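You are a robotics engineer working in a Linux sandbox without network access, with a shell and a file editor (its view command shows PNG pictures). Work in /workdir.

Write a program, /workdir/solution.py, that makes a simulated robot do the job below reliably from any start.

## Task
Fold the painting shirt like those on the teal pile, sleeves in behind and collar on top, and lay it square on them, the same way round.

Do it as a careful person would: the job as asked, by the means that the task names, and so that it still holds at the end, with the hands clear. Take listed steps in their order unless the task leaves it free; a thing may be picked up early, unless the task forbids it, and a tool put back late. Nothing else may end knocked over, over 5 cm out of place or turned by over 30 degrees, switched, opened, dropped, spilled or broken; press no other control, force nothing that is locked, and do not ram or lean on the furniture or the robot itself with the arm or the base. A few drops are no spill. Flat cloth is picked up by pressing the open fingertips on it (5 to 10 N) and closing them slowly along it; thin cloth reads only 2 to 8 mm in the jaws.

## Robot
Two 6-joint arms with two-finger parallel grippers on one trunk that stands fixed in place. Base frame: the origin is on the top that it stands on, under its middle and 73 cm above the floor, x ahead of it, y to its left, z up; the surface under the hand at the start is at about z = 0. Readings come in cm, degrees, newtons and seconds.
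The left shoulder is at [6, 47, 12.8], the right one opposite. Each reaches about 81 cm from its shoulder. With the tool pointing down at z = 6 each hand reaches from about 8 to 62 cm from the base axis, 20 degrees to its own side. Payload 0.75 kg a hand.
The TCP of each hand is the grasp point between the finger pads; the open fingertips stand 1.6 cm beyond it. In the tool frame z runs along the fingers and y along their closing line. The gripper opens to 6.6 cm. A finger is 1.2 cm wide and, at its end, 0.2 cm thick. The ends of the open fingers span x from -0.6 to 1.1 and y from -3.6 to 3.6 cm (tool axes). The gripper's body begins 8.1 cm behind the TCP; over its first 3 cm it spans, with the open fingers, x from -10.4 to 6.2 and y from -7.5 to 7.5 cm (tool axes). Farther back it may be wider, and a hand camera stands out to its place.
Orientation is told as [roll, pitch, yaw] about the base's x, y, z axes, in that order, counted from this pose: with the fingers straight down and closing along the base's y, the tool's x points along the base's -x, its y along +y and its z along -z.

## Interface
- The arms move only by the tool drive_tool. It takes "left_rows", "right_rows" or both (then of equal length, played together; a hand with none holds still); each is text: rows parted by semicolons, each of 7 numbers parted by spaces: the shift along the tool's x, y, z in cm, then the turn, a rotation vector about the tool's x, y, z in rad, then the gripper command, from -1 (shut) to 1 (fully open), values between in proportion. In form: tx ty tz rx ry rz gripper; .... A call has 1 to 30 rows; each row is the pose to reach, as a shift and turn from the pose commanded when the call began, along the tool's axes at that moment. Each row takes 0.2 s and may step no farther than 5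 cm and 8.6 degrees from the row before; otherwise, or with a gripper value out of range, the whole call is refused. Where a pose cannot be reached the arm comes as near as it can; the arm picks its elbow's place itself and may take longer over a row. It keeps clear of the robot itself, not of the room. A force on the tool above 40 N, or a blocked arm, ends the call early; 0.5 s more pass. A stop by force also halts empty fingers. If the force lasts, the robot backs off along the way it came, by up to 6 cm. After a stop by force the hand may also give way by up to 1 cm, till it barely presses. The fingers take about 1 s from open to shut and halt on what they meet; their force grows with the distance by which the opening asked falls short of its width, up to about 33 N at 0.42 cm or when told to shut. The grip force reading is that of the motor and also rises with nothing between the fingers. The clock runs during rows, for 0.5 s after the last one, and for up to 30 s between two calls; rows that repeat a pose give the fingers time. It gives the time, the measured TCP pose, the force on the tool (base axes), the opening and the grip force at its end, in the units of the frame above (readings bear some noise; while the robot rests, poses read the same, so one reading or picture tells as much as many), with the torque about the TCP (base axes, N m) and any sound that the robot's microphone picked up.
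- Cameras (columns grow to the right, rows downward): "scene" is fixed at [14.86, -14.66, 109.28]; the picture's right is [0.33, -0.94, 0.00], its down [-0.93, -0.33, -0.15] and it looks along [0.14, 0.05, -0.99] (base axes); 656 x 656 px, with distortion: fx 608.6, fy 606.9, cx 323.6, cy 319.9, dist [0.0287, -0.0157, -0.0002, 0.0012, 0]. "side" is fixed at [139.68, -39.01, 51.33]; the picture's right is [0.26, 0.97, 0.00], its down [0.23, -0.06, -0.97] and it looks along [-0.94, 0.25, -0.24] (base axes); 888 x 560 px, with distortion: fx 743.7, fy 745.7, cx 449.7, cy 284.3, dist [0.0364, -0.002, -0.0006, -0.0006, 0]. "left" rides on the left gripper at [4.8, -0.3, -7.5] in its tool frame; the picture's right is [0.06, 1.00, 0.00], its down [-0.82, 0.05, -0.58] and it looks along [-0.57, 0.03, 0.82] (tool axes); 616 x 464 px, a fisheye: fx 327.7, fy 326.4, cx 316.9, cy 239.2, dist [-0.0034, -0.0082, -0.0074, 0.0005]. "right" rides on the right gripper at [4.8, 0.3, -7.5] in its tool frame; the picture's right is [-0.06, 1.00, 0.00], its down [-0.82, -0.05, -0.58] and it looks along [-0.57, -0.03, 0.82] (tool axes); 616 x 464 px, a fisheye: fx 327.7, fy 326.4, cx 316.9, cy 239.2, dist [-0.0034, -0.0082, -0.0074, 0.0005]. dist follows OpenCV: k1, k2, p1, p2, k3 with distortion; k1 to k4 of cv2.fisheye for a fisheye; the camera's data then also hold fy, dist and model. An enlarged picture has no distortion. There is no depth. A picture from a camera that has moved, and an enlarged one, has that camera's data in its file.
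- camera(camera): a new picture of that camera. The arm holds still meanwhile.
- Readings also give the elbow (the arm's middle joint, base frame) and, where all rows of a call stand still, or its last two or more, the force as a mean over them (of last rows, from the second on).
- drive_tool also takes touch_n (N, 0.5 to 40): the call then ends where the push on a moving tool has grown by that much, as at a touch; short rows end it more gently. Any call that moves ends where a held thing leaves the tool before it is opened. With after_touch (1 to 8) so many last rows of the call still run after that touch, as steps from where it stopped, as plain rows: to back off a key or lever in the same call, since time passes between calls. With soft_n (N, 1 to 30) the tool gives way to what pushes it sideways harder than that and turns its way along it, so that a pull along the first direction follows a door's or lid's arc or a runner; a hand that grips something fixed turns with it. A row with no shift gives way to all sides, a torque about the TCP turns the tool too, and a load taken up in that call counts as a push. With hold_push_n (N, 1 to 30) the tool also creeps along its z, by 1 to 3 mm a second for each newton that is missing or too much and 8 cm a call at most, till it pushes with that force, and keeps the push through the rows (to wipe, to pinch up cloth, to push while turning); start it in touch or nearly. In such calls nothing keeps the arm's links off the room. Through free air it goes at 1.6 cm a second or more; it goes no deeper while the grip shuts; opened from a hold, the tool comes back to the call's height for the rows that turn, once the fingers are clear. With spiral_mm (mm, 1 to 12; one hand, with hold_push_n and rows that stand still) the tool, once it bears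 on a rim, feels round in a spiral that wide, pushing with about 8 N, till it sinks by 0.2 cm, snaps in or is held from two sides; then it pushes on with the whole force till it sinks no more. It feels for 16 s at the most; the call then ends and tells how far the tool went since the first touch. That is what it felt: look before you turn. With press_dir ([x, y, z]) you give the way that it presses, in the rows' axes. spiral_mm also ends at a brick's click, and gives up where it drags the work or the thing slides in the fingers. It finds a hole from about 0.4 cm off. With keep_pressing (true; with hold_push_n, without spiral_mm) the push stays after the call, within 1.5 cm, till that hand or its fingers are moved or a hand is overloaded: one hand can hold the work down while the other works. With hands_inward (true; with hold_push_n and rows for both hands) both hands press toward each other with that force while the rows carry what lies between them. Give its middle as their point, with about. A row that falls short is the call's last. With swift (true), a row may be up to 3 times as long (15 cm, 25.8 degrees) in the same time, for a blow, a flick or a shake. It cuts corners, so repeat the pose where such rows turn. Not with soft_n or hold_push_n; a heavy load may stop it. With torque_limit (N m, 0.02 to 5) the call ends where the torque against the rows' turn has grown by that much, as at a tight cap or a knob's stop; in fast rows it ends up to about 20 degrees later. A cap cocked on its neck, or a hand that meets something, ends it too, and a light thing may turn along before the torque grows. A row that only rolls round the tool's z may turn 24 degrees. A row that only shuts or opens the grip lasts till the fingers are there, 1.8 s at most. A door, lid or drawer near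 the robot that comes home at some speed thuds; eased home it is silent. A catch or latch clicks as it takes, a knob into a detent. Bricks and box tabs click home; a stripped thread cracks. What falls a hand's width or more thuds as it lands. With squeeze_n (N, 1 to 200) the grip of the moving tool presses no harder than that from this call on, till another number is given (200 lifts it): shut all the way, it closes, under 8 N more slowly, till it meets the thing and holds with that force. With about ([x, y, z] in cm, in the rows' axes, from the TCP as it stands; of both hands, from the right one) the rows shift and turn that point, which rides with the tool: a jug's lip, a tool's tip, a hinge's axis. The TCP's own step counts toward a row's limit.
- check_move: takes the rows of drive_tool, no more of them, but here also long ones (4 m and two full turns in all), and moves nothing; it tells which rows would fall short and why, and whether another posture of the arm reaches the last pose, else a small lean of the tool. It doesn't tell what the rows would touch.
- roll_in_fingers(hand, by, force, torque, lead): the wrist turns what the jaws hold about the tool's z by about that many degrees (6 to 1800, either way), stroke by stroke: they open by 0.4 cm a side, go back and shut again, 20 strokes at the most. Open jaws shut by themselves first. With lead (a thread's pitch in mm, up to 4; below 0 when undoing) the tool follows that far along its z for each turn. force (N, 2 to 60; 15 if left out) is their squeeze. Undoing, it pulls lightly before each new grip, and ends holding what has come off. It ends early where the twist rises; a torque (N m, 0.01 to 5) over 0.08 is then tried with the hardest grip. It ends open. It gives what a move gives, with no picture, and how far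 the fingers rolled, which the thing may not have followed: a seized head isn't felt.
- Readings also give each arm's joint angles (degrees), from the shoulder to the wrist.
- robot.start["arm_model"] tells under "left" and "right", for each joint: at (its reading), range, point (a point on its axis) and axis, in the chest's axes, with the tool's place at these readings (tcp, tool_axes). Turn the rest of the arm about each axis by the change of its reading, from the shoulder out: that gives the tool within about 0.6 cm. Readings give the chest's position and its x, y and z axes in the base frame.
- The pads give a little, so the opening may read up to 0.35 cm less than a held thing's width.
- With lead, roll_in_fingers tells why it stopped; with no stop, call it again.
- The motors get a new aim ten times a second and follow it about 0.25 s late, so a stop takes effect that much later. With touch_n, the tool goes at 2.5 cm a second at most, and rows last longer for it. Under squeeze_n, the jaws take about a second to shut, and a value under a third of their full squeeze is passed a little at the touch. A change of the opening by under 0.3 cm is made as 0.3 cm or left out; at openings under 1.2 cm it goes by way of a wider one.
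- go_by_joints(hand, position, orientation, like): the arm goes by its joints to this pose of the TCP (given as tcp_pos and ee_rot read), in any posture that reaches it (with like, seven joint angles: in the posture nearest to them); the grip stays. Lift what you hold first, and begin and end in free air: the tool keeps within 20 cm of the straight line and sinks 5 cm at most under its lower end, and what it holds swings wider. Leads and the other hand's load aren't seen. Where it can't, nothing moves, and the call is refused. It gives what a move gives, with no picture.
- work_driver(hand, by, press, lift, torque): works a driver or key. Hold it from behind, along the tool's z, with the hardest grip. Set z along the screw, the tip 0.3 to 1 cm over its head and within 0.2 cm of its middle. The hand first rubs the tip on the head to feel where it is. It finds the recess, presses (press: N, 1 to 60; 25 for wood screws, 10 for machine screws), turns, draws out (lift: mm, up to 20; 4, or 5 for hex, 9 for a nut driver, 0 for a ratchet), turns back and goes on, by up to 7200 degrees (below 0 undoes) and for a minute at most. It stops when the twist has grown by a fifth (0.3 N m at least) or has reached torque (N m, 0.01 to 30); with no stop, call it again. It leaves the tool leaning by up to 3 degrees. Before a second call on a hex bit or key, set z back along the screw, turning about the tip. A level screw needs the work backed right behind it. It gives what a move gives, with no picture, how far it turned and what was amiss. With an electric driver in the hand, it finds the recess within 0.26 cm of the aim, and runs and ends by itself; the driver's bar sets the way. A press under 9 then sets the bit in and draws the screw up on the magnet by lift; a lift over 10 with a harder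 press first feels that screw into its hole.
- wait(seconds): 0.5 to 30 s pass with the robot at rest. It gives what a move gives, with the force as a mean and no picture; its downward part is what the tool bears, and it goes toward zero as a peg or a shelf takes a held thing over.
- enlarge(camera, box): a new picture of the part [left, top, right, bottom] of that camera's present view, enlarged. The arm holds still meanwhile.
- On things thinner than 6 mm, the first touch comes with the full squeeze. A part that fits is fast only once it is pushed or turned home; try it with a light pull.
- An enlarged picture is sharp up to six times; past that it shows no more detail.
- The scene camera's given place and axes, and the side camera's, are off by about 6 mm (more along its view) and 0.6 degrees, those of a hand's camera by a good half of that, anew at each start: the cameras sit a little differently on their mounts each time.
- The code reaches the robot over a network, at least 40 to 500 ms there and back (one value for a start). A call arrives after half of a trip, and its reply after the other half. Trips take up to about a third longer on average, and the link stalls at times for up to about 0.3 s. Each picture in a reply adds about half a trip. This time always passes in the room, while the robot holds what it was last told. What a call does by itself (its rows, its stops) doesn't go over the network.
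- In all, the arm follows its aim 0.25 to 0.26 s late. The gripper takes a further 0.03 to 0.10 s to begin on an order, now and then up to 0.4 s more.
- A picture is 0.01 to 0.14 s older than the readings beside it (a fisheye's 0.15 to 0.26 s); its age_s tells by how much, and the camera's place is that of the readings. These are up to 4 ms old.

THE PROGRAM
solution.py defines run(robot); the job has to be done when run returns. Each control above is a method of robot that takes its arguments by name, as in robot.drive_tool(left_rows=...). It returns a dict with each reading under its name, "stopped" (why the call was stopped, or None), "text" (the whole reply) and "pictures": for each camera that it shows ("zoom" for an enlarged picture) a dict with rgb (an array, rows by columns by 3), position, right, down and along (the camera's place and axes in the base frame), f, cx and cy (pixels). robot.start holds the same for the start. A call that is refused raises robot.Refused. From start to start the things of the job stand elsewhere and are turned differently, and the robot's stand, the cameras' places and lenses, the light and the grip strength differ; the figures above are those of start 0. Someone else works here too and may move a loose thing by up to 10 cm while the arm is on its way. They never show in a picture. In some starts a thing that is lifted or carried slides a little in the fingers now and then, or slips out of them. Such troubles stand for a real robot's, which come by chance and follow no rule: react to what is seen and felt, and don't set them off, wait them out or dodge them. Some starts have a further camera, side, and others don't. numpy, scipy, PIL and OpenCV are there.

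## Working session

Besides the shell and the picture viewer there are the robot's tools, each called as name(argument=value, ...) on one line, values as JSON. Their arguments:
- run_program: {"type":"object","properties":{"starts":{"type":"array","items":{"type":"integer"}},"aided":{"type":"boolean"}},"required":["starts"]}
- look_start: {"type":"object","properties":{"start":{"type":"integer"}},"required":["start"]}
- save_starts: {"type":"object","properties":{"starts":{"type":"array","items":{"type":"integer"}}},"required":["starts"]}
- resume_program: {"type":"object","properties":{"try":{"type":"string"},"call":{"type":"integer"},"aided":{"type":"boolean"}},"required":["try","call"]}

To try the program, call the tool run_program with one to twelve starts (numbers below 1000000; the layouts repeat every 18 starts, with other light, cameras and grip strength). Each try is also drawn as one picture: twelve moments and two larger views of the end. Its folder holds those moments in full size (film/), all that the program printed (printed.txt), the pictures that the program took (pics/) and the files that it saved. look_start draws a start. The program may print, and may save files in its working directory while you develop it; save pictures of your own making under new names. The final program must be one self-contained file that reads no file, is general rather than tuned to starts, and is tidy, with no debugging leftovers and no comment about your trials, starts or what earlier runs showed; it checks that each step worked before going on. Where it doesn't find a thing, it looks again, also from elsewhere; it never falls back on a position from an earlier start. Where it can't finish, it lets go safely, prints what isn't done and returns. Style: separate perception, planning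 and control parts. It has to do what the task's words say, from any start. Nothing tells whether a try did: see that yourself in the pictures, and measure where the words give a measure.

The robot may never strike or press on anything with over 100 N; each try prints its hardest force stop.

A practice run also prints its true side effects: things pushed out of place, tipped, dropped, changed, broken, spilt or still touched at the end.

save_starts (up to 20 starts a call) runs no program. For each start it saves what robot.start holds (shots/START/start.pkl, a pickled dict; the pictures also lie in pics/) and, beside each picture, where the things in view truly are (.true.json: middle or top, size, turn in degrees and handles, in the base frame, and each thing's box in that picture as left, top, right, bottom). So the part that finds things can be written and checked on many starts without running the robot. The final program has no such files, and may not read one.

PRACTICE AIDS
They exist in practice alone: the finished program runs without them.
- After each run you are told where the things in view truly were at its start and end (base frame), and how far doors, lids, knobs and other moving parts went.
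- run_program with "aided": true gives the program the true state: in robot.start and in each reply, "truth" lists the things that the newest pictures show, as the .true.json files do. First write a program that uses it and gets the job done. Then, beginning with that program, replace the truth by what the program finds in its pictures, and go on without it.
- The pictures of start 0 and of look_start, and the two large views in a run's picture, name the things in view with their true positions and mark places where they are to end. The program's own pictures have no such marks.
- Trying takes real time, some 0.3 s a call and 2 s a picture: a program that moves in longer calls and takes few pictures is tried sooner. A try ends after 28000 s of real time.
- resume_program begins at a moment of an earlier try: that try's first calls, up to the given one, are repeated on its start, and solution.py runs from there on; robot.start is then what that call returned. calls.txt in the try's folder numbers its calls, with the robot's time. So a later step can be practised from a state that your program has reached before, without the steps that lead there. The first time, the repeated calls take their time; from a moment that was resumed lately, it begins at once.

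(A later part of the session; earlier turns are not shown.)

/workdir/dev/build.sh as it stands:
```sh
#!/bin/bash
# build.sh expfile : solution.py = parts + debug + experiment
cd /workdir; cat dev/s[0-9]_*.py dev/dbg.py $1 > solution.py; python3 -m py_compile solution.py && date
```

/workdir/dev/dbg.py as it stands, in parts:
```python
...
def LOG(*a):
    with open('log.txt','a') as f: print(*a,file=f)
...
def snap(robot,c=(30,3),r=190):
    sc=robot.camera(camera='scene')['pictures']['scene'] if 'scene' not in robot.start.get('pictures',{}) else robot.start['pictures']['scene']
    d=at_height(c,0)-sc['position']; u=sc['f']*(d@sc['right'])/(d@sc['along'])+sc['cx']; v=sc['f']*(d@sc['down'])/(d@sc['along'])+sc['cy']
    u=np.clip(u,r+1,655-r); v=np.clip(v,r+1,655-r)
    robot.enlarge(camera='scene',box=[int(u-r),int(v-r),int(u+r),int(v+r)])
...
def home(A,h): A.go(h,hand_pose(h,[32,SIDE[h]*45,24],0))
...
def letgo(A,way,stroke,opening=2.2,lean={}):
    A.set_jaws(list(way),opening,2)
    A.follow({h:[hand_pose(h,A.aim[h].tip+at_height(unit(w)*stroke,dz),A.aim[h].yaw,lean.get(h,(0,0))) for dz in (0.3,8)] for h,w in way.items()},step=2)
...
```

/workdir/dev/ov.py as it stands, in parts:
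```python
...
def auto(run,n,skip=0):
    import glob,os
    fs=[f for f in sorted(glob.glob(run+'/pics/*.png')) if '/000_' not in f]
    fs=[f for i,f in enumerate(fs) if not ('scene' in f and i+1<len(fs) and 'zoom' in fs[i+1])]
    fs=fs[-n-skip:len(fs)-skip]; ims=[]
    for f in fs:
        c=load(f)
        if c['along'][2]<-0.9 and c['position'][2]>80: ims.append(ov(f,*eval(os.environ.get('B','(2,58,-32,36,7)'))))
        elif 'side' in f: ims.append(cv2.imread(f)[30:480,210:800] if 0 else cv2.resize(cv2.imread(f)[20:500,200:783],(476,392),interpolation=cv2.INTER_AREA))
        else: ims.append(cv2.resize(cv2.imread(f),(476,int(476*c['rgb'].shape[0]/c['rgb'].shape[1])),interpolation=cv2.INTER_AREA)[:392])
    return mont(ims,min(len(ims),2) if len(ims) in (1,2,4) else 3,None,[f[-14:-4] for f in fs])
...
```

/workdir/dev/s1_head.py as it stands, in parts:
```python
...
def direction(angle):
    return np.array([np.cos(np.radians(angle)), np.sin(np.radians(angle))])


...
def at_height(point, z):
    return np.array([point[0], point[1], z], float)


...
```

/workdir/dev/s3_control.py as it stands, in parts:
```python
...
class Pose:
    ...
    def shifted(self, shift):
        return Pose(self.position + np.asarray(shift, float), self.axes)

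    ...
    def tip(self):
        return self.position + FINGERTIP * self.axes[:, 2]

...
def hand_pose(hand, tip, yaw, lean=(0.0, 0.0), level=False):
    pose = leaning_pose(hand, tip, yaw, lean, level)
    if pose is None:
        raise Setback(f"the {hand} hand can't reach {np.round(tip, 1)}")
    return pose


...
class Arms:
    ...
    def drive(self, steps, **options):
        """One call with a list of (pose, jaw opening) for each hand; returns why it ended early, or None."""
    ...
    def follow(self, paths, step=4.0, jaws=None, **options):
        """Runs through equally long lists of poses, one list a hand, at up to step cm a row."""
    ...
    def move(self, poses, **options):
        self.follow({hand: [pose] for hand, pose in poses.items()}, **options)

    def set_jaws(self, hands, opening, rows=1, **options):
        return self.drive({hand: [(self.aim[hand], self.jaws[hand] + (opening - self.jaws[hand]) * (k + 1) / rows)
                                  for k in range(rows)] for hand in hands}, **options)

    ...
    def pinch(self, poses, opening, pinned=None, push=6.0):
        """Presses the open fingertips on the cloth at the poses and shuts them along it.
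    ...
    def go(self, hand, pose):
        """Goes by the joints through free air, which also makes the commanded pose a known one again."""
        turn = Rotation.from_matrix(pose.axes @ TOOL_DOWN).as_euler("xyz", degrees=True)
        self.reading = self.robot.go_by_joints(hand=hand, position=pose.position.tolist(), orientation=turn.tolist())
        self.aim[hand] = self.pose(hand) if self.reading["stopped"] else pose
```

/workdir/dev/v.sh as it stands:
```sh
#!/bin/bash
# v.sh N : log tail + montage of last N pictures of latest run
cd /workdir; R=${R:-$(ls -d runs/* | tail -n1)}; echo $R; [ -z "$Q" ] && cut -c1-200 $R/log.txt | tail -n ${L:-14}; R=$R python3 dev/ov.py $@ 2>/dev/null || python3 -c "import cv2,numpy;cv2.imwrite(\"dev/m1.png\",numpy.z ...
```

View /workdir/start0/pics/000_scene.png

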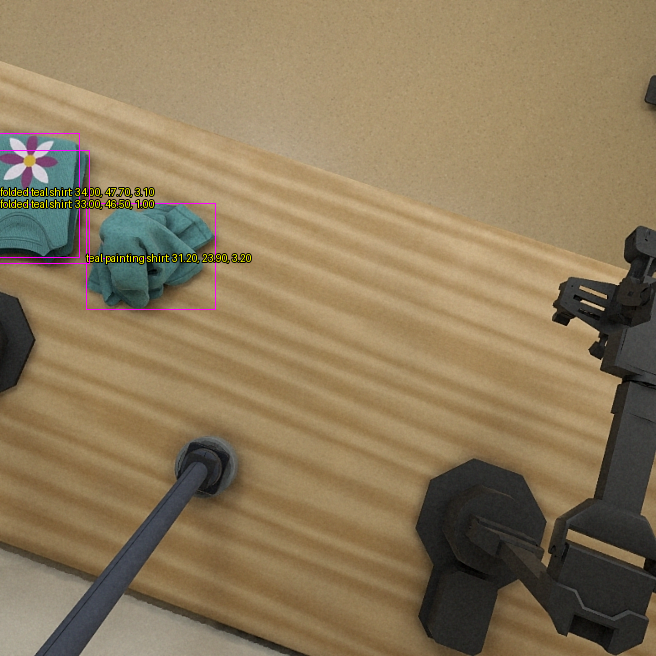

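```bash
cd /workdir; R=runs/031_start0 L=30 B='(2,62,-20,62,8)' dev/v.sh 2; cat shots/0/pics/000_scene.true.json | head -c 3000; ls runs/031_start0
```

```text
runs/031_start0
lean [38.0,34.0]
  drive t55.4 r2 n18  l tip[16.3,25.5,3.7] err[0.5,0.0,0.7] F[1.0,-1.0,4.0] o3.76 r tip[43.1,16.3,4.1] err[0.9,-0.3,0.8] F[1.0,4.0,3.0] o3.80 
  drive t56.6 r3 n2  l tip[16.1,25.5,1.6] err[0.6,0.0,0.6] F[0.0,-1.0,4.0] o3.76 r tip[42.6,16.6,2.1] err[1.2,-0.4,0.8] F[1.0,2.0,3.0] o3.80 
  drive t58.5 r7 n5 6.0 l tip[16.1,25.5,0.6] err[0.6,0.0,-0.4] F[0.0,-0.0,4.0] o3.76 r tip[43.2,17.3,0.7] err[1.7,0.4,-0.6] F[-7.0,-17.0,3.0] o3.80 
  drive t60.1 r12 n4 6.0 l tip[16.1,24.0,0.4] err[0.6,0.4,-0.6] F[-3.0,8.0,14.0] o0.22 r tip[44.5,16.7,0.5] err[1.8,1.1,-0.8] F[-3.0,-2.0,6.0] o0.26 
  drive t64.9 r29 n20  l tip[16.6,-2.5,1.3] err[0.6,0.4,0.0] F[-4.0,10.0,0.0] o0.22 r tip[45.6,6.6,2.6] err[2.1,0.8,0.8] F[-3.0,-2.0,2.0] o0.24 
  drive t71.3 r50 n2  l tip[16.6,-2.5,1.2] err[0.6,0.4,-0.1] F[-2.0,10.0,-0.0] o2.22 r tip[45.7,6.5,2.3] err[2.1,0.7,0.5] F[3.0,5.0,3.0] o2.16 
  drive t73.1 r57 n5  l tip[16.5,-4.4,6.8] err[0.5,0.4,-2.5] F[1.0,-0.0,-4.0] o2.22 r tip[45.2,4.5,7.3] err[1.7,0.8,-2.5] F[-1.0,-0.0,-5.0] o2.16 
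lean [30.0,-28.0]
  drive t82.3 r64 n18  r tip[18.1,-21.3,3.2] err[0.1,-0.1,0.2] F[1.0,1.0,3.0] o3.84 l tip[41.7,-14.1,2.7] err[0.1,0.3,-0.6] F[1.0,-2.0,3.0] o3.82 
  drive t83.5 r66 n2  r tip[18.1,-21.2,1.1] err[0.1,-0.0,0.1] F[1.0,0.0,4.0] o3.84 l tip[41.7,-14.3,1.0] err[0.1,0.3,-0.3] F[-0.0,2.0,4.0] o3.82 
  drive t85.3 r74 n5 6.0 r tip[18.0,-21.1,-0.0] err[0.1,0.0,-1.0] F[0.0,1.0,8.0] o3.84 l tip[41.9,-14.6,1.0] err[0.2,-0.0,-0.3] F[-6.0,14.0,6.0] o3.82 
  drive t86.9 r80 n4 6.0 r tip[18.0,-19.6,-0.0] err[0.1,-0.3,-1.0] F[-2.0,-9.0,11.0] o0.28 l tip[42.9,-13.9,1.1] err[0.0,-0.7,-0.3] F[6.0,-14.0,9.0] o0.26 
  drive t91.1 r96 n17  r tip[18.1,2.0,1.6] err[-0.1,-0.4,0.0] F[-1.0,-5.0,2.0] o0.24 l tip[42.9,-4.4,1.4] err[-0.0,-0.1,-0.7] F[0.0,-2.0,1.0] o0.24 
  drive t97.4 r119 n2  l tip[43.0,-4.3,1.3] err[0.0,-0.0,-0.8] F[-6.0,8.0,0.0] o2.24 r tip[18.1,2.1,1.3] err[-0.1,-0.3,-0.3] F[-1.0,-6.0,2.0] o2.16 
  drive t99.6 r128 n6  l tip[42.9,-2.3,7.0] err[-0.0,-0.1,-3.1] F[11.0,-14.0,0.0] o2.24 r tip[17.9,3.9,6.9] err[-0.2,-0.4,-2.7] F[1.0,-0.0,-5.0] o2.16 
  pic 19 scene [[48.2,7.9,1.9],[46.6,-2.6,1.0],[16.4,2.7,1.2],[16.0,-3.7,1.1]] [7.4,2.0,0.2] 0.48 3.8
  pic 20 scene [[48.2,7.9,1.9],[46.6,-2.6,1.0],[16.4,2.7,1.2],[16.0,-3.7,1.1]] [7.4,2.0,0.2] 0.48 3.8
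lean {'left': array([-14.92, -33.4 ]), 'right': array([-16.92,  35.4 ])}
  drive t109.1 r137 n15  l tip[16.0,14.6,13.5] err[0.0,0.6,-0.5] F[-1.0,6.0,-1.0] o2.24 r tip[16.0,-14.7,13.5] err[-0.0,-0.7,-0.5] F[-2.0,-7.0,-2.0] o2.16 
  drive t111.1 r139 n5  l tip[7.9,7.7,3.1] err[-0.0,-0.0,0.1] F[0.0,-1.0,3.0] o4.64 r tip[7.6,-6.8,3.1] err[-0.0,-0.0,0.2] F[2.0,1.0,3.0] o4.56 
  drive t112.2 r144 n2  l tip[7.8,7.6,1.2] err[-0.1,-0.1,0.2] F[0.0,-0.0,6.0] o4.64 r tip[7.7,-6.7,1.1] err[0.0,0.0,0.1] F[1.0,1.0,3.0] o4.56 
  drive t114.0 r152 n5 6.0 l tip[7.9,7.5,1.2] err[-0.1,-0.2,0.1] F[0.0,4.0,9.0] o4.62 r tip[7.5,-6.5,0.6] err[-0.1,0.2,-0.4] F[1.0,-9.0,9.0] o4.56 
  drive t115.8 r160 n4 6.0 l tip[9.6,6.6,1.2] err[-0.4,-0.2,0.2] F[-4.0,7.0,12.0] o0.22 r tip[9.1,-5.3,0.5] err[-0.6,0.4,-0.5] F[-5.0,-5.0,8.0] o0.44 
  drive t121.4 r190 n24  l tip[47.2,6.8,1.9] err[-0.6,0.0,-0.4] F[-8.0,6.0,4.0] o0.22 r tip[46.9,-5.5,1.8] err[-0.9,0.2,-0.4] F[-9.0,-6.0,1.0] o0.42 
  drive t127.6 r220 n2  l tip[47.5,6.8,1.8] err[-0.3,0.0,-0.5] F[-8.0,5.0,2.0] o2.22 r tip[47.1,-5.5,1.9] err[-0.6,0.2,-0.4] F[-5.0,-3.0,1.0] o2.24 
  drive t129.8 r227 n6  l tip[50.2,7.3,7.0] err[-0.4,-0.0,-3.3] F[1.0,-1.0,-3.0] o2.22 r tip[50.0,-6.1,7.1] err[-0.7,0.3,-3.1] F[-1.0,0.0,-5.0] o2.24 
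  pic 31 scene [[49.5,7.7,1.2],[47.3,-5.1,0.3],[39.9,0.8,2.0],[35.2,-1.4,0.8]] [49.2,1.5,0.8] 0.26 4.5
  pic 32 scene [[49.5,7.7,1.2],[47.3,-5.1,0.3],[39.9,0.8,2.0],[35.2,-1.4,0.8]] [49.2,1.5,0.8] 0.26 4.5
  pic 33 side [[49.5,7.7,1.2],[47.3,-5.1,0.3],[39.9,0.8,2.0],[35.2,-1.4,0.8]] [49.2,1.5,0.8] 0.26 4.5
23:32
{"time_s": 0.0, "things": [{"name": "teal painting shirt", "centre": [31.2, 23.9, 3.2], "corners": [[41.8, 21.7, 0.2], [22.1, 32.0, 0.4], [20.2, 26.7, 0.4], [38.4, 13.4, 0.8]], "top_z": 11.1, "own_corners": [[23.6, 21.7, 0.1], [30.5, 24.1, 0.1], [38.2, 15.3, 0.1], [24.2, 30.2, 0.1]], "lies_open": 0.2, "neck": [39.9, 23.5, 0.5], "box": [86, 203, 215, 309]}, {"name": "folded teal shirt", "centre": [34.0, 47.7, 3.1], "size": [18.9, 22.9, 2.1], "yaw": 104.0, "tilt": 0, "foot_top_z": [2.1, 4.2], "box": [-17, 133, 79, 257]}, {"name": "folded teal shirt", "centre": [33.0, 46.5, 1.0], "size": [18.9, 22.9, 2.1], "yaw": 101.0, "tilt": 0, "foot_top_z": [-0.2, 2.2], "box": [-10, 150, 89, 263]}]}calls.txt
film
film.png
log.txt
pics
printed.txt
solution.py
```

View /workdir/dev/m1.png

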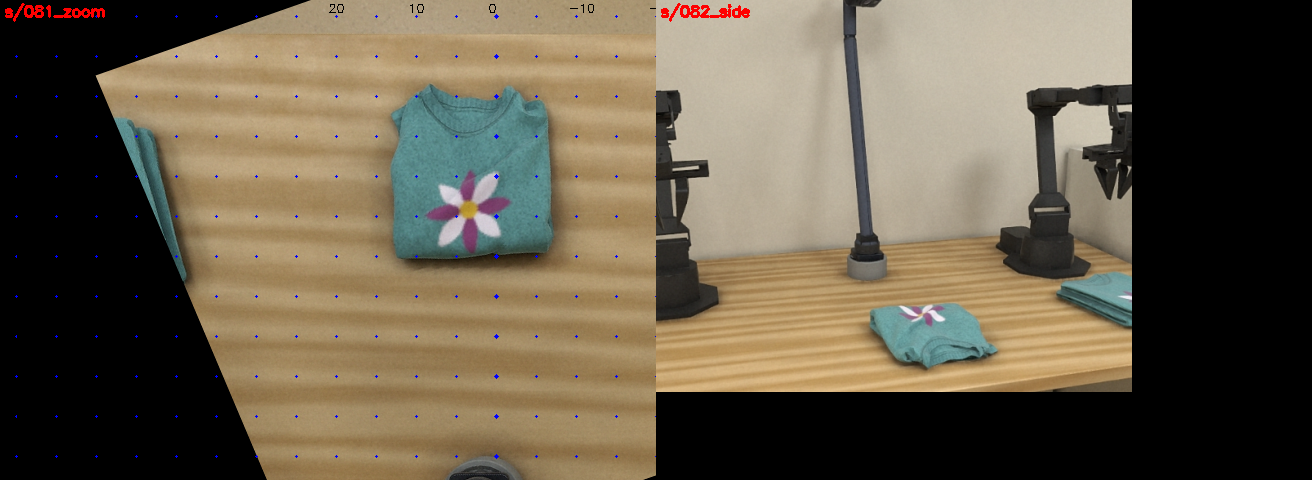

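```bash
cd /workdir
cat > dev/exp.py <<'E'
def experiment(robot,A):
    h='left'; c=np.array([38.5,1.8]); y0=-54-70
    p=hand_pose(h,at_height(c,0),y0)
    A.move({h:hand_pose(h,[36,20,16],-70)},jaws=6.6)
    A.follow({h:[hand_pose(h,at_height(c,z),y0) for z in (12,5)]})
    A.move({h:p.shifted([0,0,1.6])},step=1.5)
    A.set_jaws([h],6.6,5,hold_push_n=3)
    robot.camera(camera='side')
    z=A.aim[h].tip[2]
    A.drive({h:[(hand_pose(h,at_height(c+np.array([-4,9])*(k+1)/24,z),y0+90*(k+1)/24),6.6) for k in range(24)]},hold_push_n=3)
    robot.camera(camera='side')
    A.drive({h:[(hand_pose(h,at_height(c+np.array([-4,9]),z),y0+90+90*(k+1)/24),6.6) for k in range(24)]},hold_push_n=3)
    A.move({h:A.aim[h].shifted([0,0,10])})
    home(A,h); snap(robot); robot.camera(camera='side'); robot.wait(seconds=0.5)
E
dev/build.sh dev/exp.py
```

```text
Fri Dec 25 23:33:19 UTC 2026
```

resume_program(try="031_start0", call=58, aided=true)

```text
start 0: the program ran to its end; ended at 164 s after 14 calls; force stops 0; side effects: none; picture: runs/032_start0/film.png
truly, at the start (base frame, cm): teal painting shirt middle [31.2, 23.9, 3.2], its own corners (two of the hem, then the upper outer ends) [[23.6, 21.7, 0.1], [30.5, 24.1, 0.1], [38.2, 15.3, 0.1], [24.2, 30.2, 0.1]], the middle of its top edge [39.9, 23.5, 0.5], 20% lying open; folded teal shirt middle [34.0, 47.7, 3.1], turned 104.0 degrees; folded teal shirt middle [33.0, 46.5, 1.0], turned 101.0 degrees
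truly, at the end (base frame, cm): teal painting shirt middle [37.4, 11.6, 1.6], its own corners (two of the hem, then the upper outer ends) [[25.5, 14.9, 1.3], [36.5, 22.8, 0.7], [37.3, 12.8, 1.6], [42.2, 11.3, 0.6]], the middle of its top edge [29.8, 18.8, 0.4], 25% lying open; folded teal shirt middle [34.0, 47.7, 3.1], turned 104.0 degrees; folded teal shirt middle [33.0, 46.5, 1.0], turned 101.0 degrees
```

```bash
cd /workdir; dev/v.sh 4
```

```text
runs/032_start0
  drive t139.3 r224 n9  l tip[35.8,20.5,16.3] err[-0.2,0.5,0.3] F[-4.0,4.0,-2.0] o6.60 
  drive t142.0 r227 n9  l tip[38.9,2.2,5.3] err[0.4,0.4,0.3] F[1.0,-2.0,3.0] o6.60 
  drive t143.5 r231 n3  l tip[38.9,2.2,2.1] err[0.4,0.4,0.5] F[1.0,-1.0,3.0] o6.60 
  drive t145.2 r240 n5 3 l tip[38.9,2.1,1.5] err[0.4,0.3,-0.1] F[1.0,-2.0,4.0] o6.60 
  pic 5 side [[49.5,7.7,1.3],[47.4,-4.9,0.4],[39.9,0.9,1.3],[35.2,-1.4,0.9]] [49.2,1.6,0.9] 0.26 4.5
  drive t151.3 r273 n24 3 l tip[34.7,10.7,1.2] err[0.2,-0.1,-0.4] F[6.0,-10.0,7.0] o6.60 
  pic 7 side [[36.8,20.7,1.4],[46.8,12.1,0.8],[37.4,8.8,1.5],[37.0,3.8,0.7]] [41.4,17.5,0.5] 0.25 4.9
  drive t157.3 r310 n24 3 l tip[34.8,11.0,0.9] err[0.2,0.2,-0.7] F[-2.0,0.0,5.0] o6.56 
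  drive t158.8 r318 n3  l tip[34.6,11.3,8.9] err[0.1,0.4,-2.7] F[1.0,0.0,-4.0] o6.60 
  pic 11 scene [[25.5,14.9,1.3],[36.5,22.8,0.7],[37.3,12.8,1.6],[42.2,11.3,0.6]] [29.8,18.8,0.4] 0.25 4.5
  pic 12 scene [[25.5,14.9,1.3],[36.5,22.8,0.7],[37.3,12.8,1.6],[42.2,11.3,0.6]] [29.8,18.8,0.4] 0.25 4.5
  pic 13 side [[25.5,14.9,1.3],[36.5,22.8,0.7],[37.3,12.8,1.6],[42.2,11.3,0.6]] [29.8,18.8,0.4] 0.25 4.5
23:39
```

View /workdir/dev/m1.png

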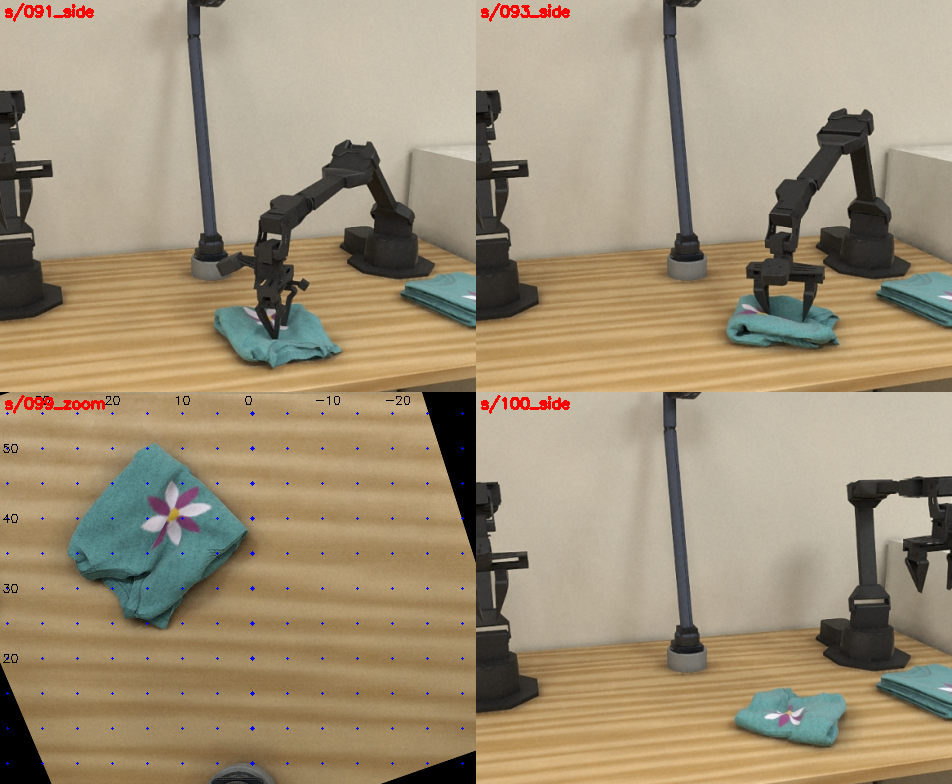

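```bash
cd /workdir
cat > dev/exp.py <<'E'
def experiment(robot,A):
    h='right'; out=np.array([-1.,0]); g=np.array([30.2,1.2])-2.6*out; c=g+out*2.5
    p=hand_pose(h,at_height(c,0),-90,level=True)
    A.go(h,hand_pose(h,[28,-12,16],-90))
    A.pinch({h:p},5,{h:-out})
    A.move({h:hand_pose(h,at_height(g,1.8),-90)},step=1.5)
    robot.camera(camera='side')
    L=15; ax=g+[L,0]; P=[]
    for k in range(4): ax=ax+[-4,0]; P.append(hand_pose(h,at_height(ax-[L,0],1.8),-90))
    for k in range(1,19):
        a=180+10*k; ax=ax+direction(a)*(1.2 if k<6 else 0.2); P.append(hand_pose(h,at_height(ax+direction(a)*L,1.8),-90+10*k))
    A.follow({h:P[:13]},step=2.5); robot.camera(camera='side')
    A.follow({h:P[13:]},step=2.5)
    letgo(A,{h:(1,0)},1.0,opening=3.5)
    home(A,h); snap(robot); robot.camera(camera='side'); robot.wait(seconds=0.5)
E
dev/build.sh dev/exp.py
```

```text
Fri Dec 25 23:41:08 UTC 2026
```

resume_program(try="031_start0", call=58, aided=true)

```text
start 0: the program ran to its end; ended at 172 s after 17 calls; force stops 0; side effects: none; picture: runs/033_start0/film.png
truly, at the start (base frame, cm): teal painting shirt middle [31.2, 23.9, 3.2], its own corners (two of the hem, then the upper outer ends) [[23.6, 21.7, 0.1], [30.5, 24.1, 0.1], [38.2, 15.3, 0.1], [24.2, 30.2, 0.1]], the middle of its top edge [39.9, 23.5, 0.5], 20% lying open; folded teal shirt middle [34.0, 47.7, 3.1], turned 104.0 degrees; folded teal shirt middle [33.0, 46.5, 1.0], turned 101.0 degrees
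truly, at the end (base frame, cm): teal painting shirt middle [35.2, -4.1, 1.6], its own corners (two of the hem, then the upper outer ends) [[24.0, -10.5, 1.3], [26.7, 2.7, 0.1], [33.6, -3.5, 2.0], [37.7, -1.1, 0.5]], the middle of its top edge [24.7, -4.0, 0.9], 26% lying open; folded teal shirt middle [34.0, 47.7, 3.1], turned 104.0 degrees; folded teal shirt middle [33.0, 46.5, 1.0], turned 101.0 degrees
```

```bash
cd /workdir; dev/v.sh 4
```

```text
runs/033_start0
  drive t141.5 r4 n6  r tip[30.3,1.0,2.8] err[0.1,-0.2,-0.2] F[1.0,2.0,3.0] o5.02 
  drive t142.8 r10 n2  r tip[30.4,1.2,0.9] err[0.1,-0.1,-0.1] F[2.0,2.0,6.0] o5.02 
  drive t144.7 r22 n5 6.0 r tip[30.4,1.3,0.7] err[0.2,-0.1,-0.3] F[2.0,3.0,8.0] o5.02 
  drive t146.3 r33 n4 6.0 r tip[32.2,1.5,0.6] err[-0.5,0.2,-0.4] F[-8.0,-12.0,7.0] o0.52 
  drive t148.0 r44 n2  r tip[32.4,1.0,1.0] err[-0.4,-0.2,-0.8] F[-6.0,-10.0,-0.0] o0.30 
  pic 7 side [[49.1,7.7,1.2],[46.9,-5.2,0.2],[39.6,0.8,2.0],[35.3,-1.7,0.5]] [48.9,1.5,0.8] 0.25 4.4
  drive t154.6 r79 n26  r tip[26.2,-17.8,1.7] err[-0.4,-0.3,-0.1] F[-5.0,-7.0,-0.0] o0.30 
  pic 9 side [[19.2,1.5,1.4],[32.2,-1.3,0.2],[26.1,-8.3,2.0],[28.5,-12.6,0.5]] [25.6,0.7,1.0] 0.25 4.2
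  drive t159.4 r103 n18  r tip[42.6,-3.9,1.3] err[-0.1,-0.4,-0.5] F[-11.0,-13.0,-0.0] o0.28 
  drive t165.6 r125 n2  r tip[42.7,-3.8,1.3] err[-0.1,-0.3,-0.5] F[-11.0,-13.0,-1.0] o3.48 
  drive t167.4 r132 n5  r tip[43.5,-3.8,6.6] err[-0.2,-0.2,-3.2] F[-1.0,-1.0,-5.0] o3.48 
  pic 14 scene [[24.0,-10.5,1.3],[26.7,2.7,0.1],[33.6,-3.5,2.0],[37.7,-1.1,0.5]] [24.7,-4.0,0.9] 0.26 4.2
  pic 15 scene [[24.0,-10.5,1.3],[26.7,2.7,0.1],[33.6,-3.5,2.0],[37.7,-1.1,0.5]] [24.7,-4.0,0.9] 0.26 4.2
  pic 16 side [[24.0,-10.5,1.3],[26.7,2.7,0.1],[33.6,-3.5,2.0],[37.7,-1.1,0.5]] [24.7,-4.0,0.9] 0.26 4.2
23:43
```

View /workdir/dev/m1.png

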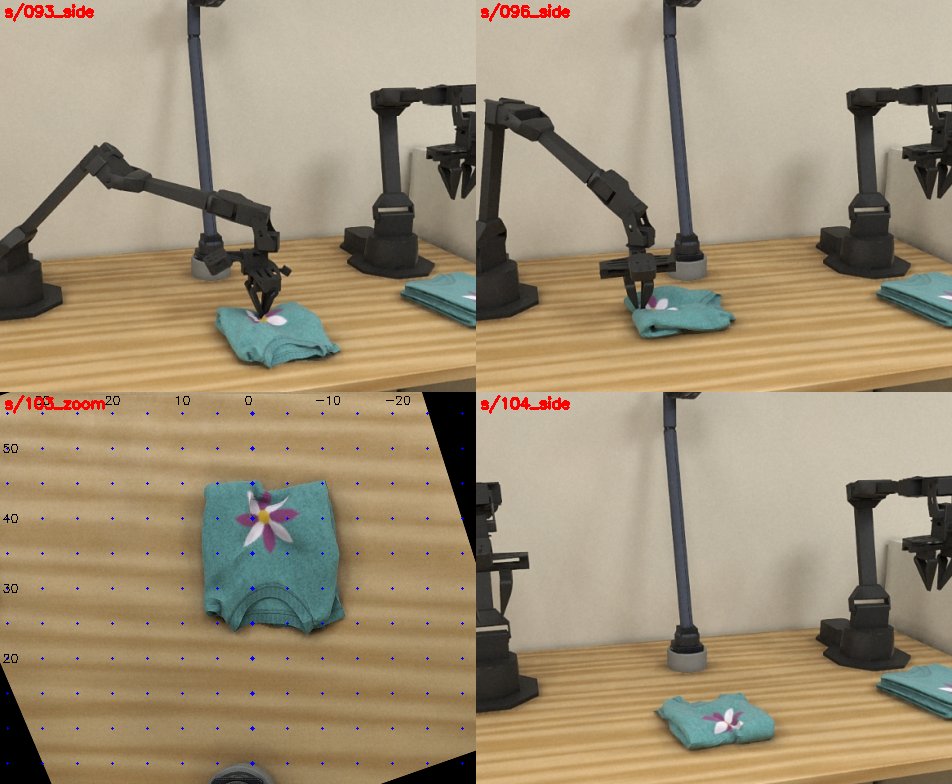

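```bash
cd /workdir
cat > dev/exp.py <<'E'
def experiment(robot,A):
    h='left'; out=np.array([-1.,0]); g=np.array([30.2,1.2])-2.6*out; c=g+out*2.5
    p=hand_pose(h,at_height(c,0),90,level=True)
    A.go(h,hand_pose(h,[28,12,16],90))
    A.pinch({h:p},5,{h:-out})
    A.move({h:hand_pose(h,at_height(g,1.8),90)},step=1.5)
    L=15; ax=g+[L,0]; P=[]
    for k in range(3): ax=ax+[-4,0]; P.append(hand_pose(h,at_height(ax-[L,0],1.8),90))
    for k in range(1,10):
        a=180-10*k; ax=ax+direction(a+5)*1.35; P.append(hand_pose(h,at_height(ax+direction(a)*L,1.8),a-90))
    A.follow({h:P},step=3)
    x=ax[0]; LOG(ax)
    A.follow({h:[hand_pose(h,[x,y,z],0,(0,-l)) for y,z,l in ((28,4,10),(31,8,25))]},step=2.5); robot.camera(camera='side')
    A.follow({h:[hand_pose(h,[x,y,z],0,(0,-l)) for y,z,l in ((35,12,30),(38,12,30))]},step=2.5); robot.camera(camera='side')
    A.follow({h:[hand_pose(h,[x,y,z],0,(0,-l)) for y,z,l in ((44,11,25),(50,7.5,10))]},step=2.5); robot.camera(camera='side')
    ax=np.array([x,45.6]); P=[hand_pose(h,at_height(ax+direction(a)*L,6.3),a-90) for a in np.linspace(90,14,9)]
    A.follow({h:P[:1]},step=2.5); robot.camera(camera='side')
    A.follow({h:P[1:]},step=2.5)
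    letgo(A,{h:(1,0)},1.0,opening=3.5)
    A.go(h,hand_pose(h,[30,20,30],0)); robot.camera(camera='side');  snap(robot,(33,45),120); robot.wait(seconds=0.5)
E
dev/build.sh dev/exp.py; sed -i 's/cv2.resize(cv2.imread(f)\[20:500,200:783\]/cv2.resize(cv2.imread(f)[eval(os.environ.get("S","np.s_[20:500,200:783]"))]/' dev/ov.py
```

```text
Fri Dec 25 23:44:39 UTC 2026
```

resume_program(try="031_start0", call=58, aided=true)

```text
start 0: the program ran to its end; ended at 175 s after 23 calls; force stops 0; side effects: none; picture: runs/034_start0/film.png
truly, at the start (base frame, cm): teal painting shirt middle [31.2, 23.9, 3.2], its own corners (two of the hem, then the upper outer ends) [[23.6, 21.7, 0.1], [30.5, 24.1, 0.1], [38.2, 15.3, 0.1], [24.2, 30.2, 0.1]], the middle of its top edge [39.9, 23.5, 0.5], 20% lying open; folded teal shirt middle [34.0, 47.7, 3.1], turned 104.0 degrees; folded teal shirt middle [33.0, 46.5, 1.0], turned 101.0 degrees
truly, at the end (base frame, cm): teal painting shirt middle [34.2, 51.2, 5.2], its own corners (two of the hem, then the upper outer ends) [[22.3, 44.3, 4.9], [23.5, 58.4, 0.9], [31.5, 53.3, 5.8], [36.8, 54.3, 4.6]], the middle of its top edge [25.4, 51.9, 5.8], 27% lying open; folded teal shirt middle [34.1, 47.6, 3.1], turned 101.0 degrees; folded teal shirt middle [33.0, 46.5, 1.0], turned 101.0 degrees
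```

```bash
cd /workdir; S='np.s_[180:420,597:888]' B='(12,58,20,76,8.5)' dev/v.sh 6
```

```text
runs/034_start0
  drive t154.8 r91 n5  l tip[27.9,31.0,7.6] err[-0.1,-0.0,-0.4] F[6.0,-4.0,-2.0] o0.34 
  pic 9 side [[31.6,13.2,1.3],[19.0,17.3,0.7],[26.1,23.6,1.9],[24.6,28.8,1.1]] [26.0,15.2,1.3] 0.24 8.8
  drive t157.0 r102 n5  l tip[27.8,37.8,11.5] err[-0.2,-0.2,-0.5] F[1.0,-0.0,-5.0] o0.34 
  pic 11 side [[31.3,22.5,1.2],[18.4,26.7,0.6],[25.5,31.9,2.9],[25.3,37.3,4.3]] [25.4,24.4,1.2] 0.22 12.6
  drive t159.5 r114 n6  l tip[28.1,49.8,8.0] err[0.0,-0.2,0.5] F[-0.0,-1.0,4.0] o0.32 
  pic 13 side [[30.9,30.0,1.0],[18.2,34.2,1.4],[23.8,39.6,5.3],[23.6,45.0,4.8]] [24.7,33.6,3.2] 0.24 9.3
  drive t161.8 r128 n5  l tip[27.7,60.1,6.3] err[-0.4,-0.5,-0.0] F[-5.0,-4.0,0.0] o0.32 
  pic 15 side [[29.4,39.1,5.0],[17.8,42.8,1.1],[22.7,50.1,5.9],[22.9,55.3,4.4]] [23.1,43.8,5.9] 0.25 8.2
  drive t166.3 r152 n16  l tip[42.2,49.3,6.2] err[-0.4,0.1,-0.1] F[-7.0,-1.0,-1.0] o0.32 
  drive t167.9 r159 n2  l tip[42.3,49.2,6.2] err[-0.3,0.0,-0.1] F[-1.0,-1.0,3.0] o3.52 
  drive t169.7 r163 n5  l tip[43.3,49.2,12.9] err[-0.2,0.0,-1.4] F[1.0,-0.0,-4.0] o3.52 
  pic 20 side [[22.3,44.3,4.9],[23.5,58.4,0.9],[31.5,53.3,5.8],[36.8,54.3,4.6]] [25.4,51.9,5.8] 0.27 8.2
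  pic 21 scene [[22.3,44.3,4.9],[23.5,58.4,0.9],[31.5,53.3,5.8],[36.8,54.3,4.6]] [25.4,51.9,5.8] 0.27 8.2
  pic 22 scene [[22.3,44.3,4.9],[23.5,58.4,0.9],[31.5,53.3,5.8],[36.8,54.3,4.6]] [25.4,51.9,5.8] 0.27 8.2
23:47
```

View /workdir/dev/m1.png

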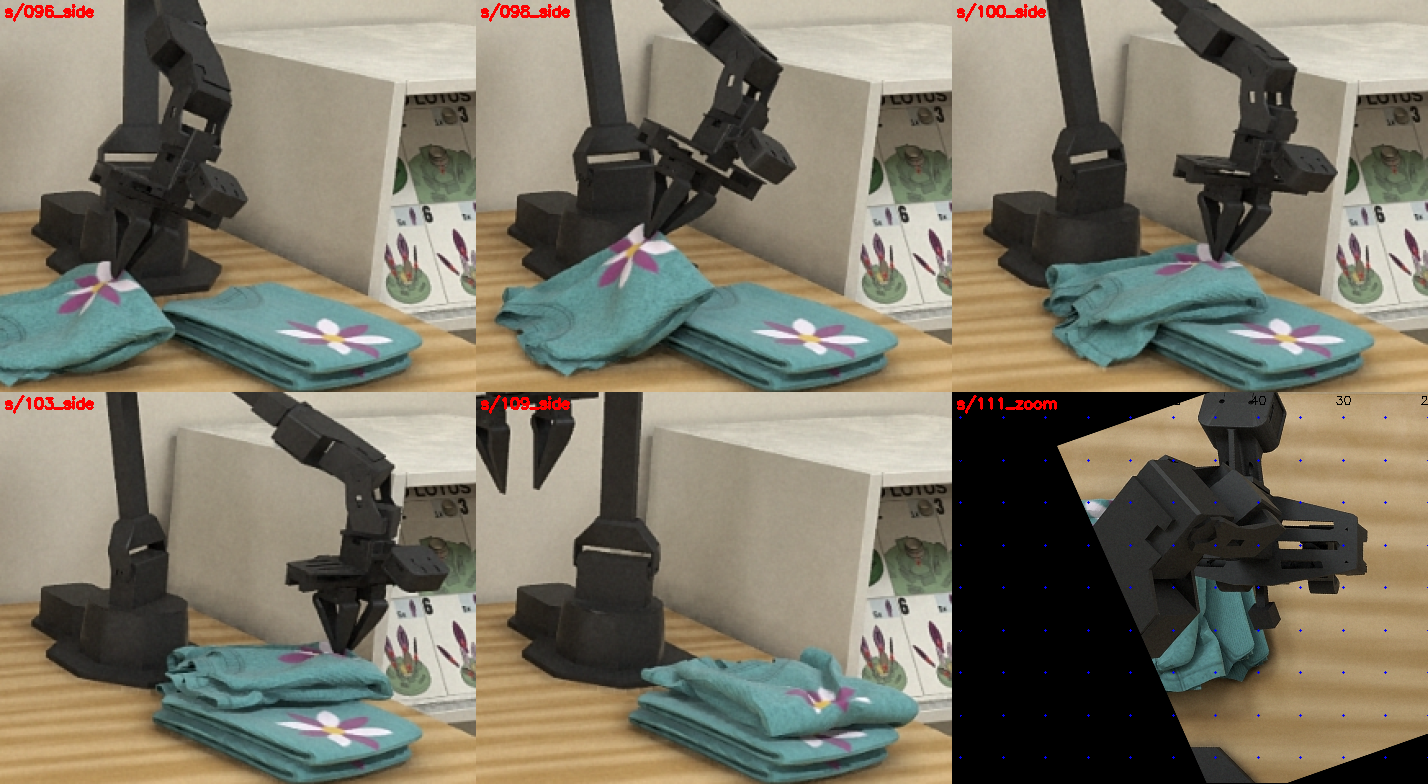

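```bash
cd /workdir
cat > dev/exp.py <<'E'
def experiment(robot,A):
    h='left'; out=np.array([-1.,0]); g=np.array([30.2,1.2])-2.6*out; c=g+out*2.5
    p=hand_pose(h,at_height(c,0),90,level=True)
    A.go(h,hand_pose(h,[28,12,16],90))
    A.pinch({h:p},5,{h:-out})
    A.follow({h:[hand_pose(h,[x,y,z],90,(l,0)) for x,y,z,l in ((32,2,3,0),(31,4,9,10),(32,8,16,10),(33,12,24,0))]},step=2.5); robot.camera(camera='side')
    ax=direction(12); far=np.array([33.5,47.1])+ax*9.3
    A.follow({h:[hand_pose(h,[30,30,27],0),hand_pose(h,at_height(far-ax*24,26),-78)]},step=3); robot.camera(camera='side')
    A.follow({h:[hand_pose(h,at_height(far-ax*d,z),-78,-ax*l) for d,z,l in ((23,21,5),(18,19,15))]},step=2.5); robot.camera(camera='side')
    A.follow({h:[hand_pose(h,at_height(far-ax*d,z),-78,-ax*l) for d,z,l in ((12,15,30),(6,11,30),(0,6.5,10))]},step=2.5); robot.camera(camera='side')
    letgo(A,{h:ax},1.0,opening=3.5)
    A.go(h,hand_pose(h,[32,47,30],12)); robot.camera(camera='side');  robot.camera(camera='left'); robot.wait(seconds=0.5)
E
dev/build.sh dev/exp.py
```

```text
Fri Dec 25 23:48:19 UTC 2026
```

resume_program(try="031_start0", call=58, aided=true)

```text
start 0: the program ran to its end; ended at 171 s after 19 calls; force stops 0; side effects: none; picture: runs/035_start0/film.png
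truly, at the start (base frame, cm): teal painting shirt middle [31.2, 23.9, 3.2], its own corners (two of the hem, then the upper outer ends) [[23.6, 21.7, 0.1], [30.5, 24.1, 0.1], [38.2, 15.3, 0.1], [24.2, 30.2, 0.1]], the middle of its top edge [39.9, 23.5, 0.5], 20% lying open; folded teal shirt middle [34.0, 47.7, 3.1], turned 104.0 degrees; folded teal shirt middle [33.0, 46.5, 1.0], turned 101.0 degrees
truly, at the end (base frame, cm): teal painting shirt middle [32.5, 47.6, 6.1], its own corners (two of the hem, then the upper outer ends) [[20.8, 40.9, 4.3], [22.8, 39.9, 3.0], [23.8, 53.8, 5.6], [37.2, 52.8, 5.1]], the middle of its top edge [25.9, 50.9, 6.5], 24% lying open; folded teal shirt middle [34.0, 47.7, 3.1], turned 104.0 degrees; folded teal shirt middle [33.0, 46.5, 1.0], turned 101.0 degrees
```

```bash
cd /workdir; S='np.s_[130:420,536:888]' B='(12,58,20,76,8.5)' dev/v.sh 6
```

```text
runs/035_start0
  drive t144.7 r19 n5 6.0 l tip[30.4,1.2,1.1] err[0.1,0.1,0.1] F[0.0,-1.0,9.0] o5.00 
  drive t146.5 r28 n4 6.0 l tip[32.3,0.9,1.2] err[-0.5,-0.2,0.1] F[-4.0,-0.0,11.0] o0.40 
  drive t150.1 r44 n13  l tip[33.0,11.8,22.3] err[0.1,-0.3,-1.7] F[-0.0,0.0,-4.0] o0.36 
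  pic 7 side [[34.1,16.8,0.2],[25.3,14.7,0.2],[28.6,6.5,1.7],[33.4,8.7,17.0]] [36.0,8.3,5.8] 0.14 23.8
  drive t156.0 r68 n22  l tip[19.3,43.9,26.1] err[0.2,-0.1,0.1] F[4.0,-2.0,3.0] o0.36 
  pic 9 side [[20.2,41.7,1.6],[23.6,39.8,2.4],[22.5,51.9,5.4],[18.8,47.9,20.8]] [17.2,47.4,9.5] 0.12 27.8
  drive t158.5 r81 n6  l tip[24.6,45.3,19.0] err[-0.4,-0.0,0.0] F[-5.0,0.0,-4.0] o0.36 
  pic 11 side [[18.6,40.9,0.5],[23.2,40.0,0.6],[20.6,51.1,2.9],[22.5,49.5,14.4]] [17.5,47.4,7.2] 0.15 20.7
  drive t161.8 r99 n10  l tip[42.4,49.0,6.7] err[-0.2,-0.1,0.2] F[1.0,1.0,3.0] o0.36 
  pic 13 side [[20.9,40.8,4.5],[22.7,39.9,3.1],[23.8,53.8,5.6],[37.5,52.8,5.7]] [26.0,50.9,6.8] 0.24 10.8
  drive t163.8 r109 n2  l tip[42.4,49.0,6.5] err[-0.2,-0.0,0.0] F[1.0,-0.0,3.0] o3.44 
  drive t165.9 r116 n6  l tip[43.3,49.3,13.0] err[-0.2,0.0,-1.5] F[-0.0,0.0,-4.0] o3.44 
  pic 17 side [[20.8,40.9,4.3],[22.8,39.9,3.0],[23.8,53.8,5.6],[37.2,52.8,5.1]] [25.9,50.9,6.5] 0.24 10.5
  pic 18 left [[20.8,40.9,4.3],[22.8,39.9,3.0],[23.8,53.8,5.6],[37.2,52.8,5.1]] [25.9,50.9,6.5] 0.24 10.5
23:50
```

View /workdir/dev/m1.png

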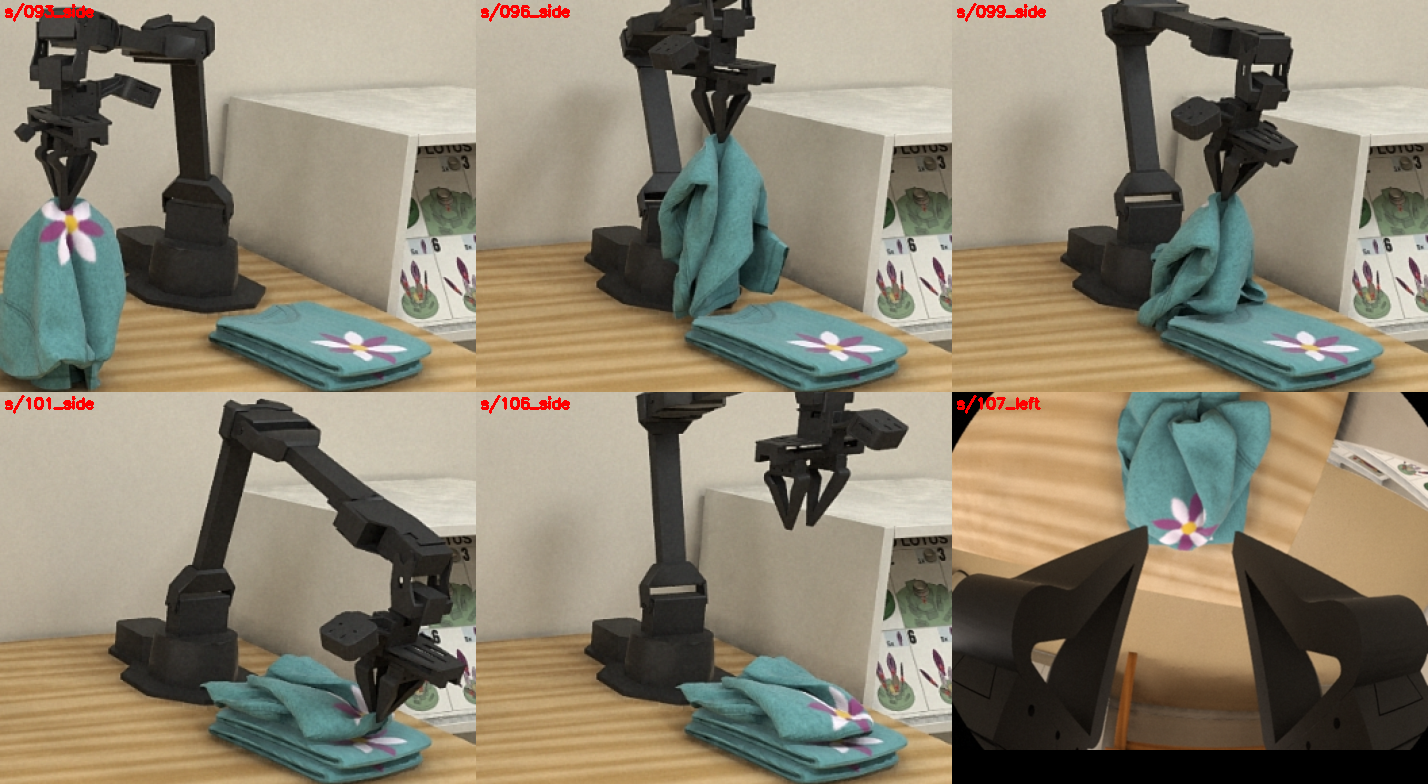

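```bash
cd /workdir
tail -1 runs/033_start0/calls.txt
cat > dev/exp.py <<'E'
def experiment(robot,A):
    h='left'; out=np.array([0,1.]); g=np.array([35.0,5.0])-2.8*out; c=g+out*2.6
    p=hand_pose(h,at_height(c,0),0,level=True)
    A.go(h,hand_pose(h,[33,14,16],0))
    A.pinch({h:p},5.2,{h:-out})
    ax=direction(102); C=np.array([33.5,47.1])
    A.follow({h:[hand_pose(h,at_height(g,1.8),0),hand_pose(h,[37.5,8,1.8],0),hand_pose(h,[40,14,1.8],0),hand_pose(h,at_height(C-ax*26,1.8),12)]},step=2.5); robot.camera(camera='side')
    A.follow({h:[hand_pose(h,at_height(C+ax*d,z),12,-ax*l) for d,z,l in ((-20,4,10),(-15,9,25),(-11,11.5,30))]},step=2.5); robot.camera(camera='side')
    A.follow({h:[hand_pose(h,at_height(C+ax*d,z),12,-ax*l) for d,z,l in ((-6,11.5,30),(-2,9.5,20))]},step=2.5); robot.camera(camera='side')
    A.follow({h:[hand_pose(h,at_height(C+ax*d,z),12,-ax*l) for d,z,l in ((2,7.5,10),(7,6.2,5))]},step=2.5); robot.camera(camera='side')
    letgo(A,{h:ax},1.5,opening=3.5)
    A.go(h,hand_pose(h,[42,49,24],12)); robot.camera(camera='side');  robot.camera(camera='left'); robot.wait(seconds=0.5)
E
dev/build.sh dev/exp.py
```

```text
75 172.3 s wait
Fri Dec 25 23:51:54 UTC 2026
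```

resume_program(try="033_start0", call=75, aided=true)

```text
start 0: the program ran to its end; ended at 199 s after 19 calls; force stops 0; side effects: none; picture: runs/036_start0/film.png
truly, at the start (base frame, cm): teal painting shirt middle [31.2, 23.9, 3.2], its own corners (two of the hem, then the upper outer ends) [[23.6, 21.7, 0.1], [30.5, 24.1, 0.1], [38.2, 15.3, 0.1], [24.2, 30.2, 0.1]], the middle of its top edge [39.9, 23.5, 0.5], 20% lying open; folded teal shirt middle [34.0, 47.7, 3.1], turned 104.0 degrees; folded teal shirt middle [33.0, 46.5, 1.0], turned 101.0 degrees
truly, at the end (base frame, cm): teal painting shirt middle [35.1, 40.2, 4.1], its own corners (two of the hem, then the upper outer ends) [[35.7, 23.4, 1.4], [25.8, 32.5, 0.6], [32.1, 42.9, 5.3], [34.2, 38.6, 5.9]], the middle of its top edge [25.3, 42.1, 4.3], 31% lying open; folded teal shirt middle [33.9, 48.3, 3.1], turned 104.0 degrees; folded teal shirt middle [32.9, 46.6, 1.0], turned 101.0 degrees
```

```bash
cd /workdir; S='np.s_[160:420,572:888]' B='(12,58,20,76,8.5)' L=22 dev/v.sh 6
```

```text
runs/036_start0
  drive t176.0 r135 n5  l tip[35.0,4.9,2.8] err[0.0,0.1,-0.2] F[1.0,-1.0,3.0] o5.22 
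  drive t177.2 r141 n2  l tip[35.1,4.7,1.3] err[0.1,0.1,0.3] F[2.0,-1.0,8.0] o5.20 
  drive t179.0 r151 n5 6.0 l tip[35.1,4.8,1.2] err[0.1,0.1,0.2] F[1.0,0.0,9.0] o5.20 
  drive t180.6 r160 n4 6.0 l tip[35.2,2.4,1.0] err[0.2,0.3,-0.0] F[-6.0,11.0,7.0] o0.52 
  drive t183.6 r173 n11  l tip[38.5,21.6,0.8] err[-0.3,-0.1,-1.0] F[7.0,-6.0,-0.0] o0.48 
  pic 7 side [[29.8,5.3,1.4],[30.5,17.9,0.2],[38.5,14.3,2.3],[42.1,16.4,0.5]] [29.9,12.7,0.7] 0.26 4.3
  drive t186.5 r187 n8  l tip[35.8,36.3,11.0] err[0.0,-0.1,-0.5] F[8.0,-1.0,-2.0] o0.46 
  pic 9 side [[33.2,13.9,1.5],[26.7,25.2,0.2],[35.6,29.5,2.8],[37.5,29.9,0.6]] [29.3,27.4,2.0] 0.25 12.0
  drive t189.0 r199 n5  l tip[33.9,44.9,9.6] err[0.0,-0.2,0.1] F[6.0,0.0,1.0] o0.46 
  pic 11 side [[35.3,17.0,1.5],[26.0,27.1,0.2],[33.7,35.9,4.8],[34.9,33.1,3.0]] [27.2,34.8,3.2] 0.29 10.7
  drive t191.3 r211 n5  l tip[32.0,53.6,6.7] err[-0.0,-0.3,0.5] F[1.0,-1.0,4.0] o0.48 
  pic 13 side [[35.7,23.4,1.4],[25.8,32.5,0.6],[32.0,43.0,5.3],[34.1,38.8,6.0]] [25.1,42.2,4.5] 0.31 8.2
  drive t193.3 r221 n2  l tip[32.0,53.9,6.5] err[-0.1,-0.1,0.3] F[-2.0,-1.0,2.0] o3.48 
  drive t195.2 r228 n5  l tip[31.5,55.3,13.5] err[-0.2,-0.0,-0.7] F[-0.0,1.0,-4.0] o3.48 
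  pic 17 side [[35.7,23.4,1.4],[25.8,32.5,0.6],[32.1,42.9,5.3],[34.2,38.6,5.9]] [25.3,42.1,4.3] 0.31 8.1
  pic 18 left [[35.7,23.4,1.4],[25.8,32.5,0.6],[32.1,42.9,5.3],[34.2,38.6,5.9]] [25.3,42.1,4.3] 0.31 8.1
23:57
```

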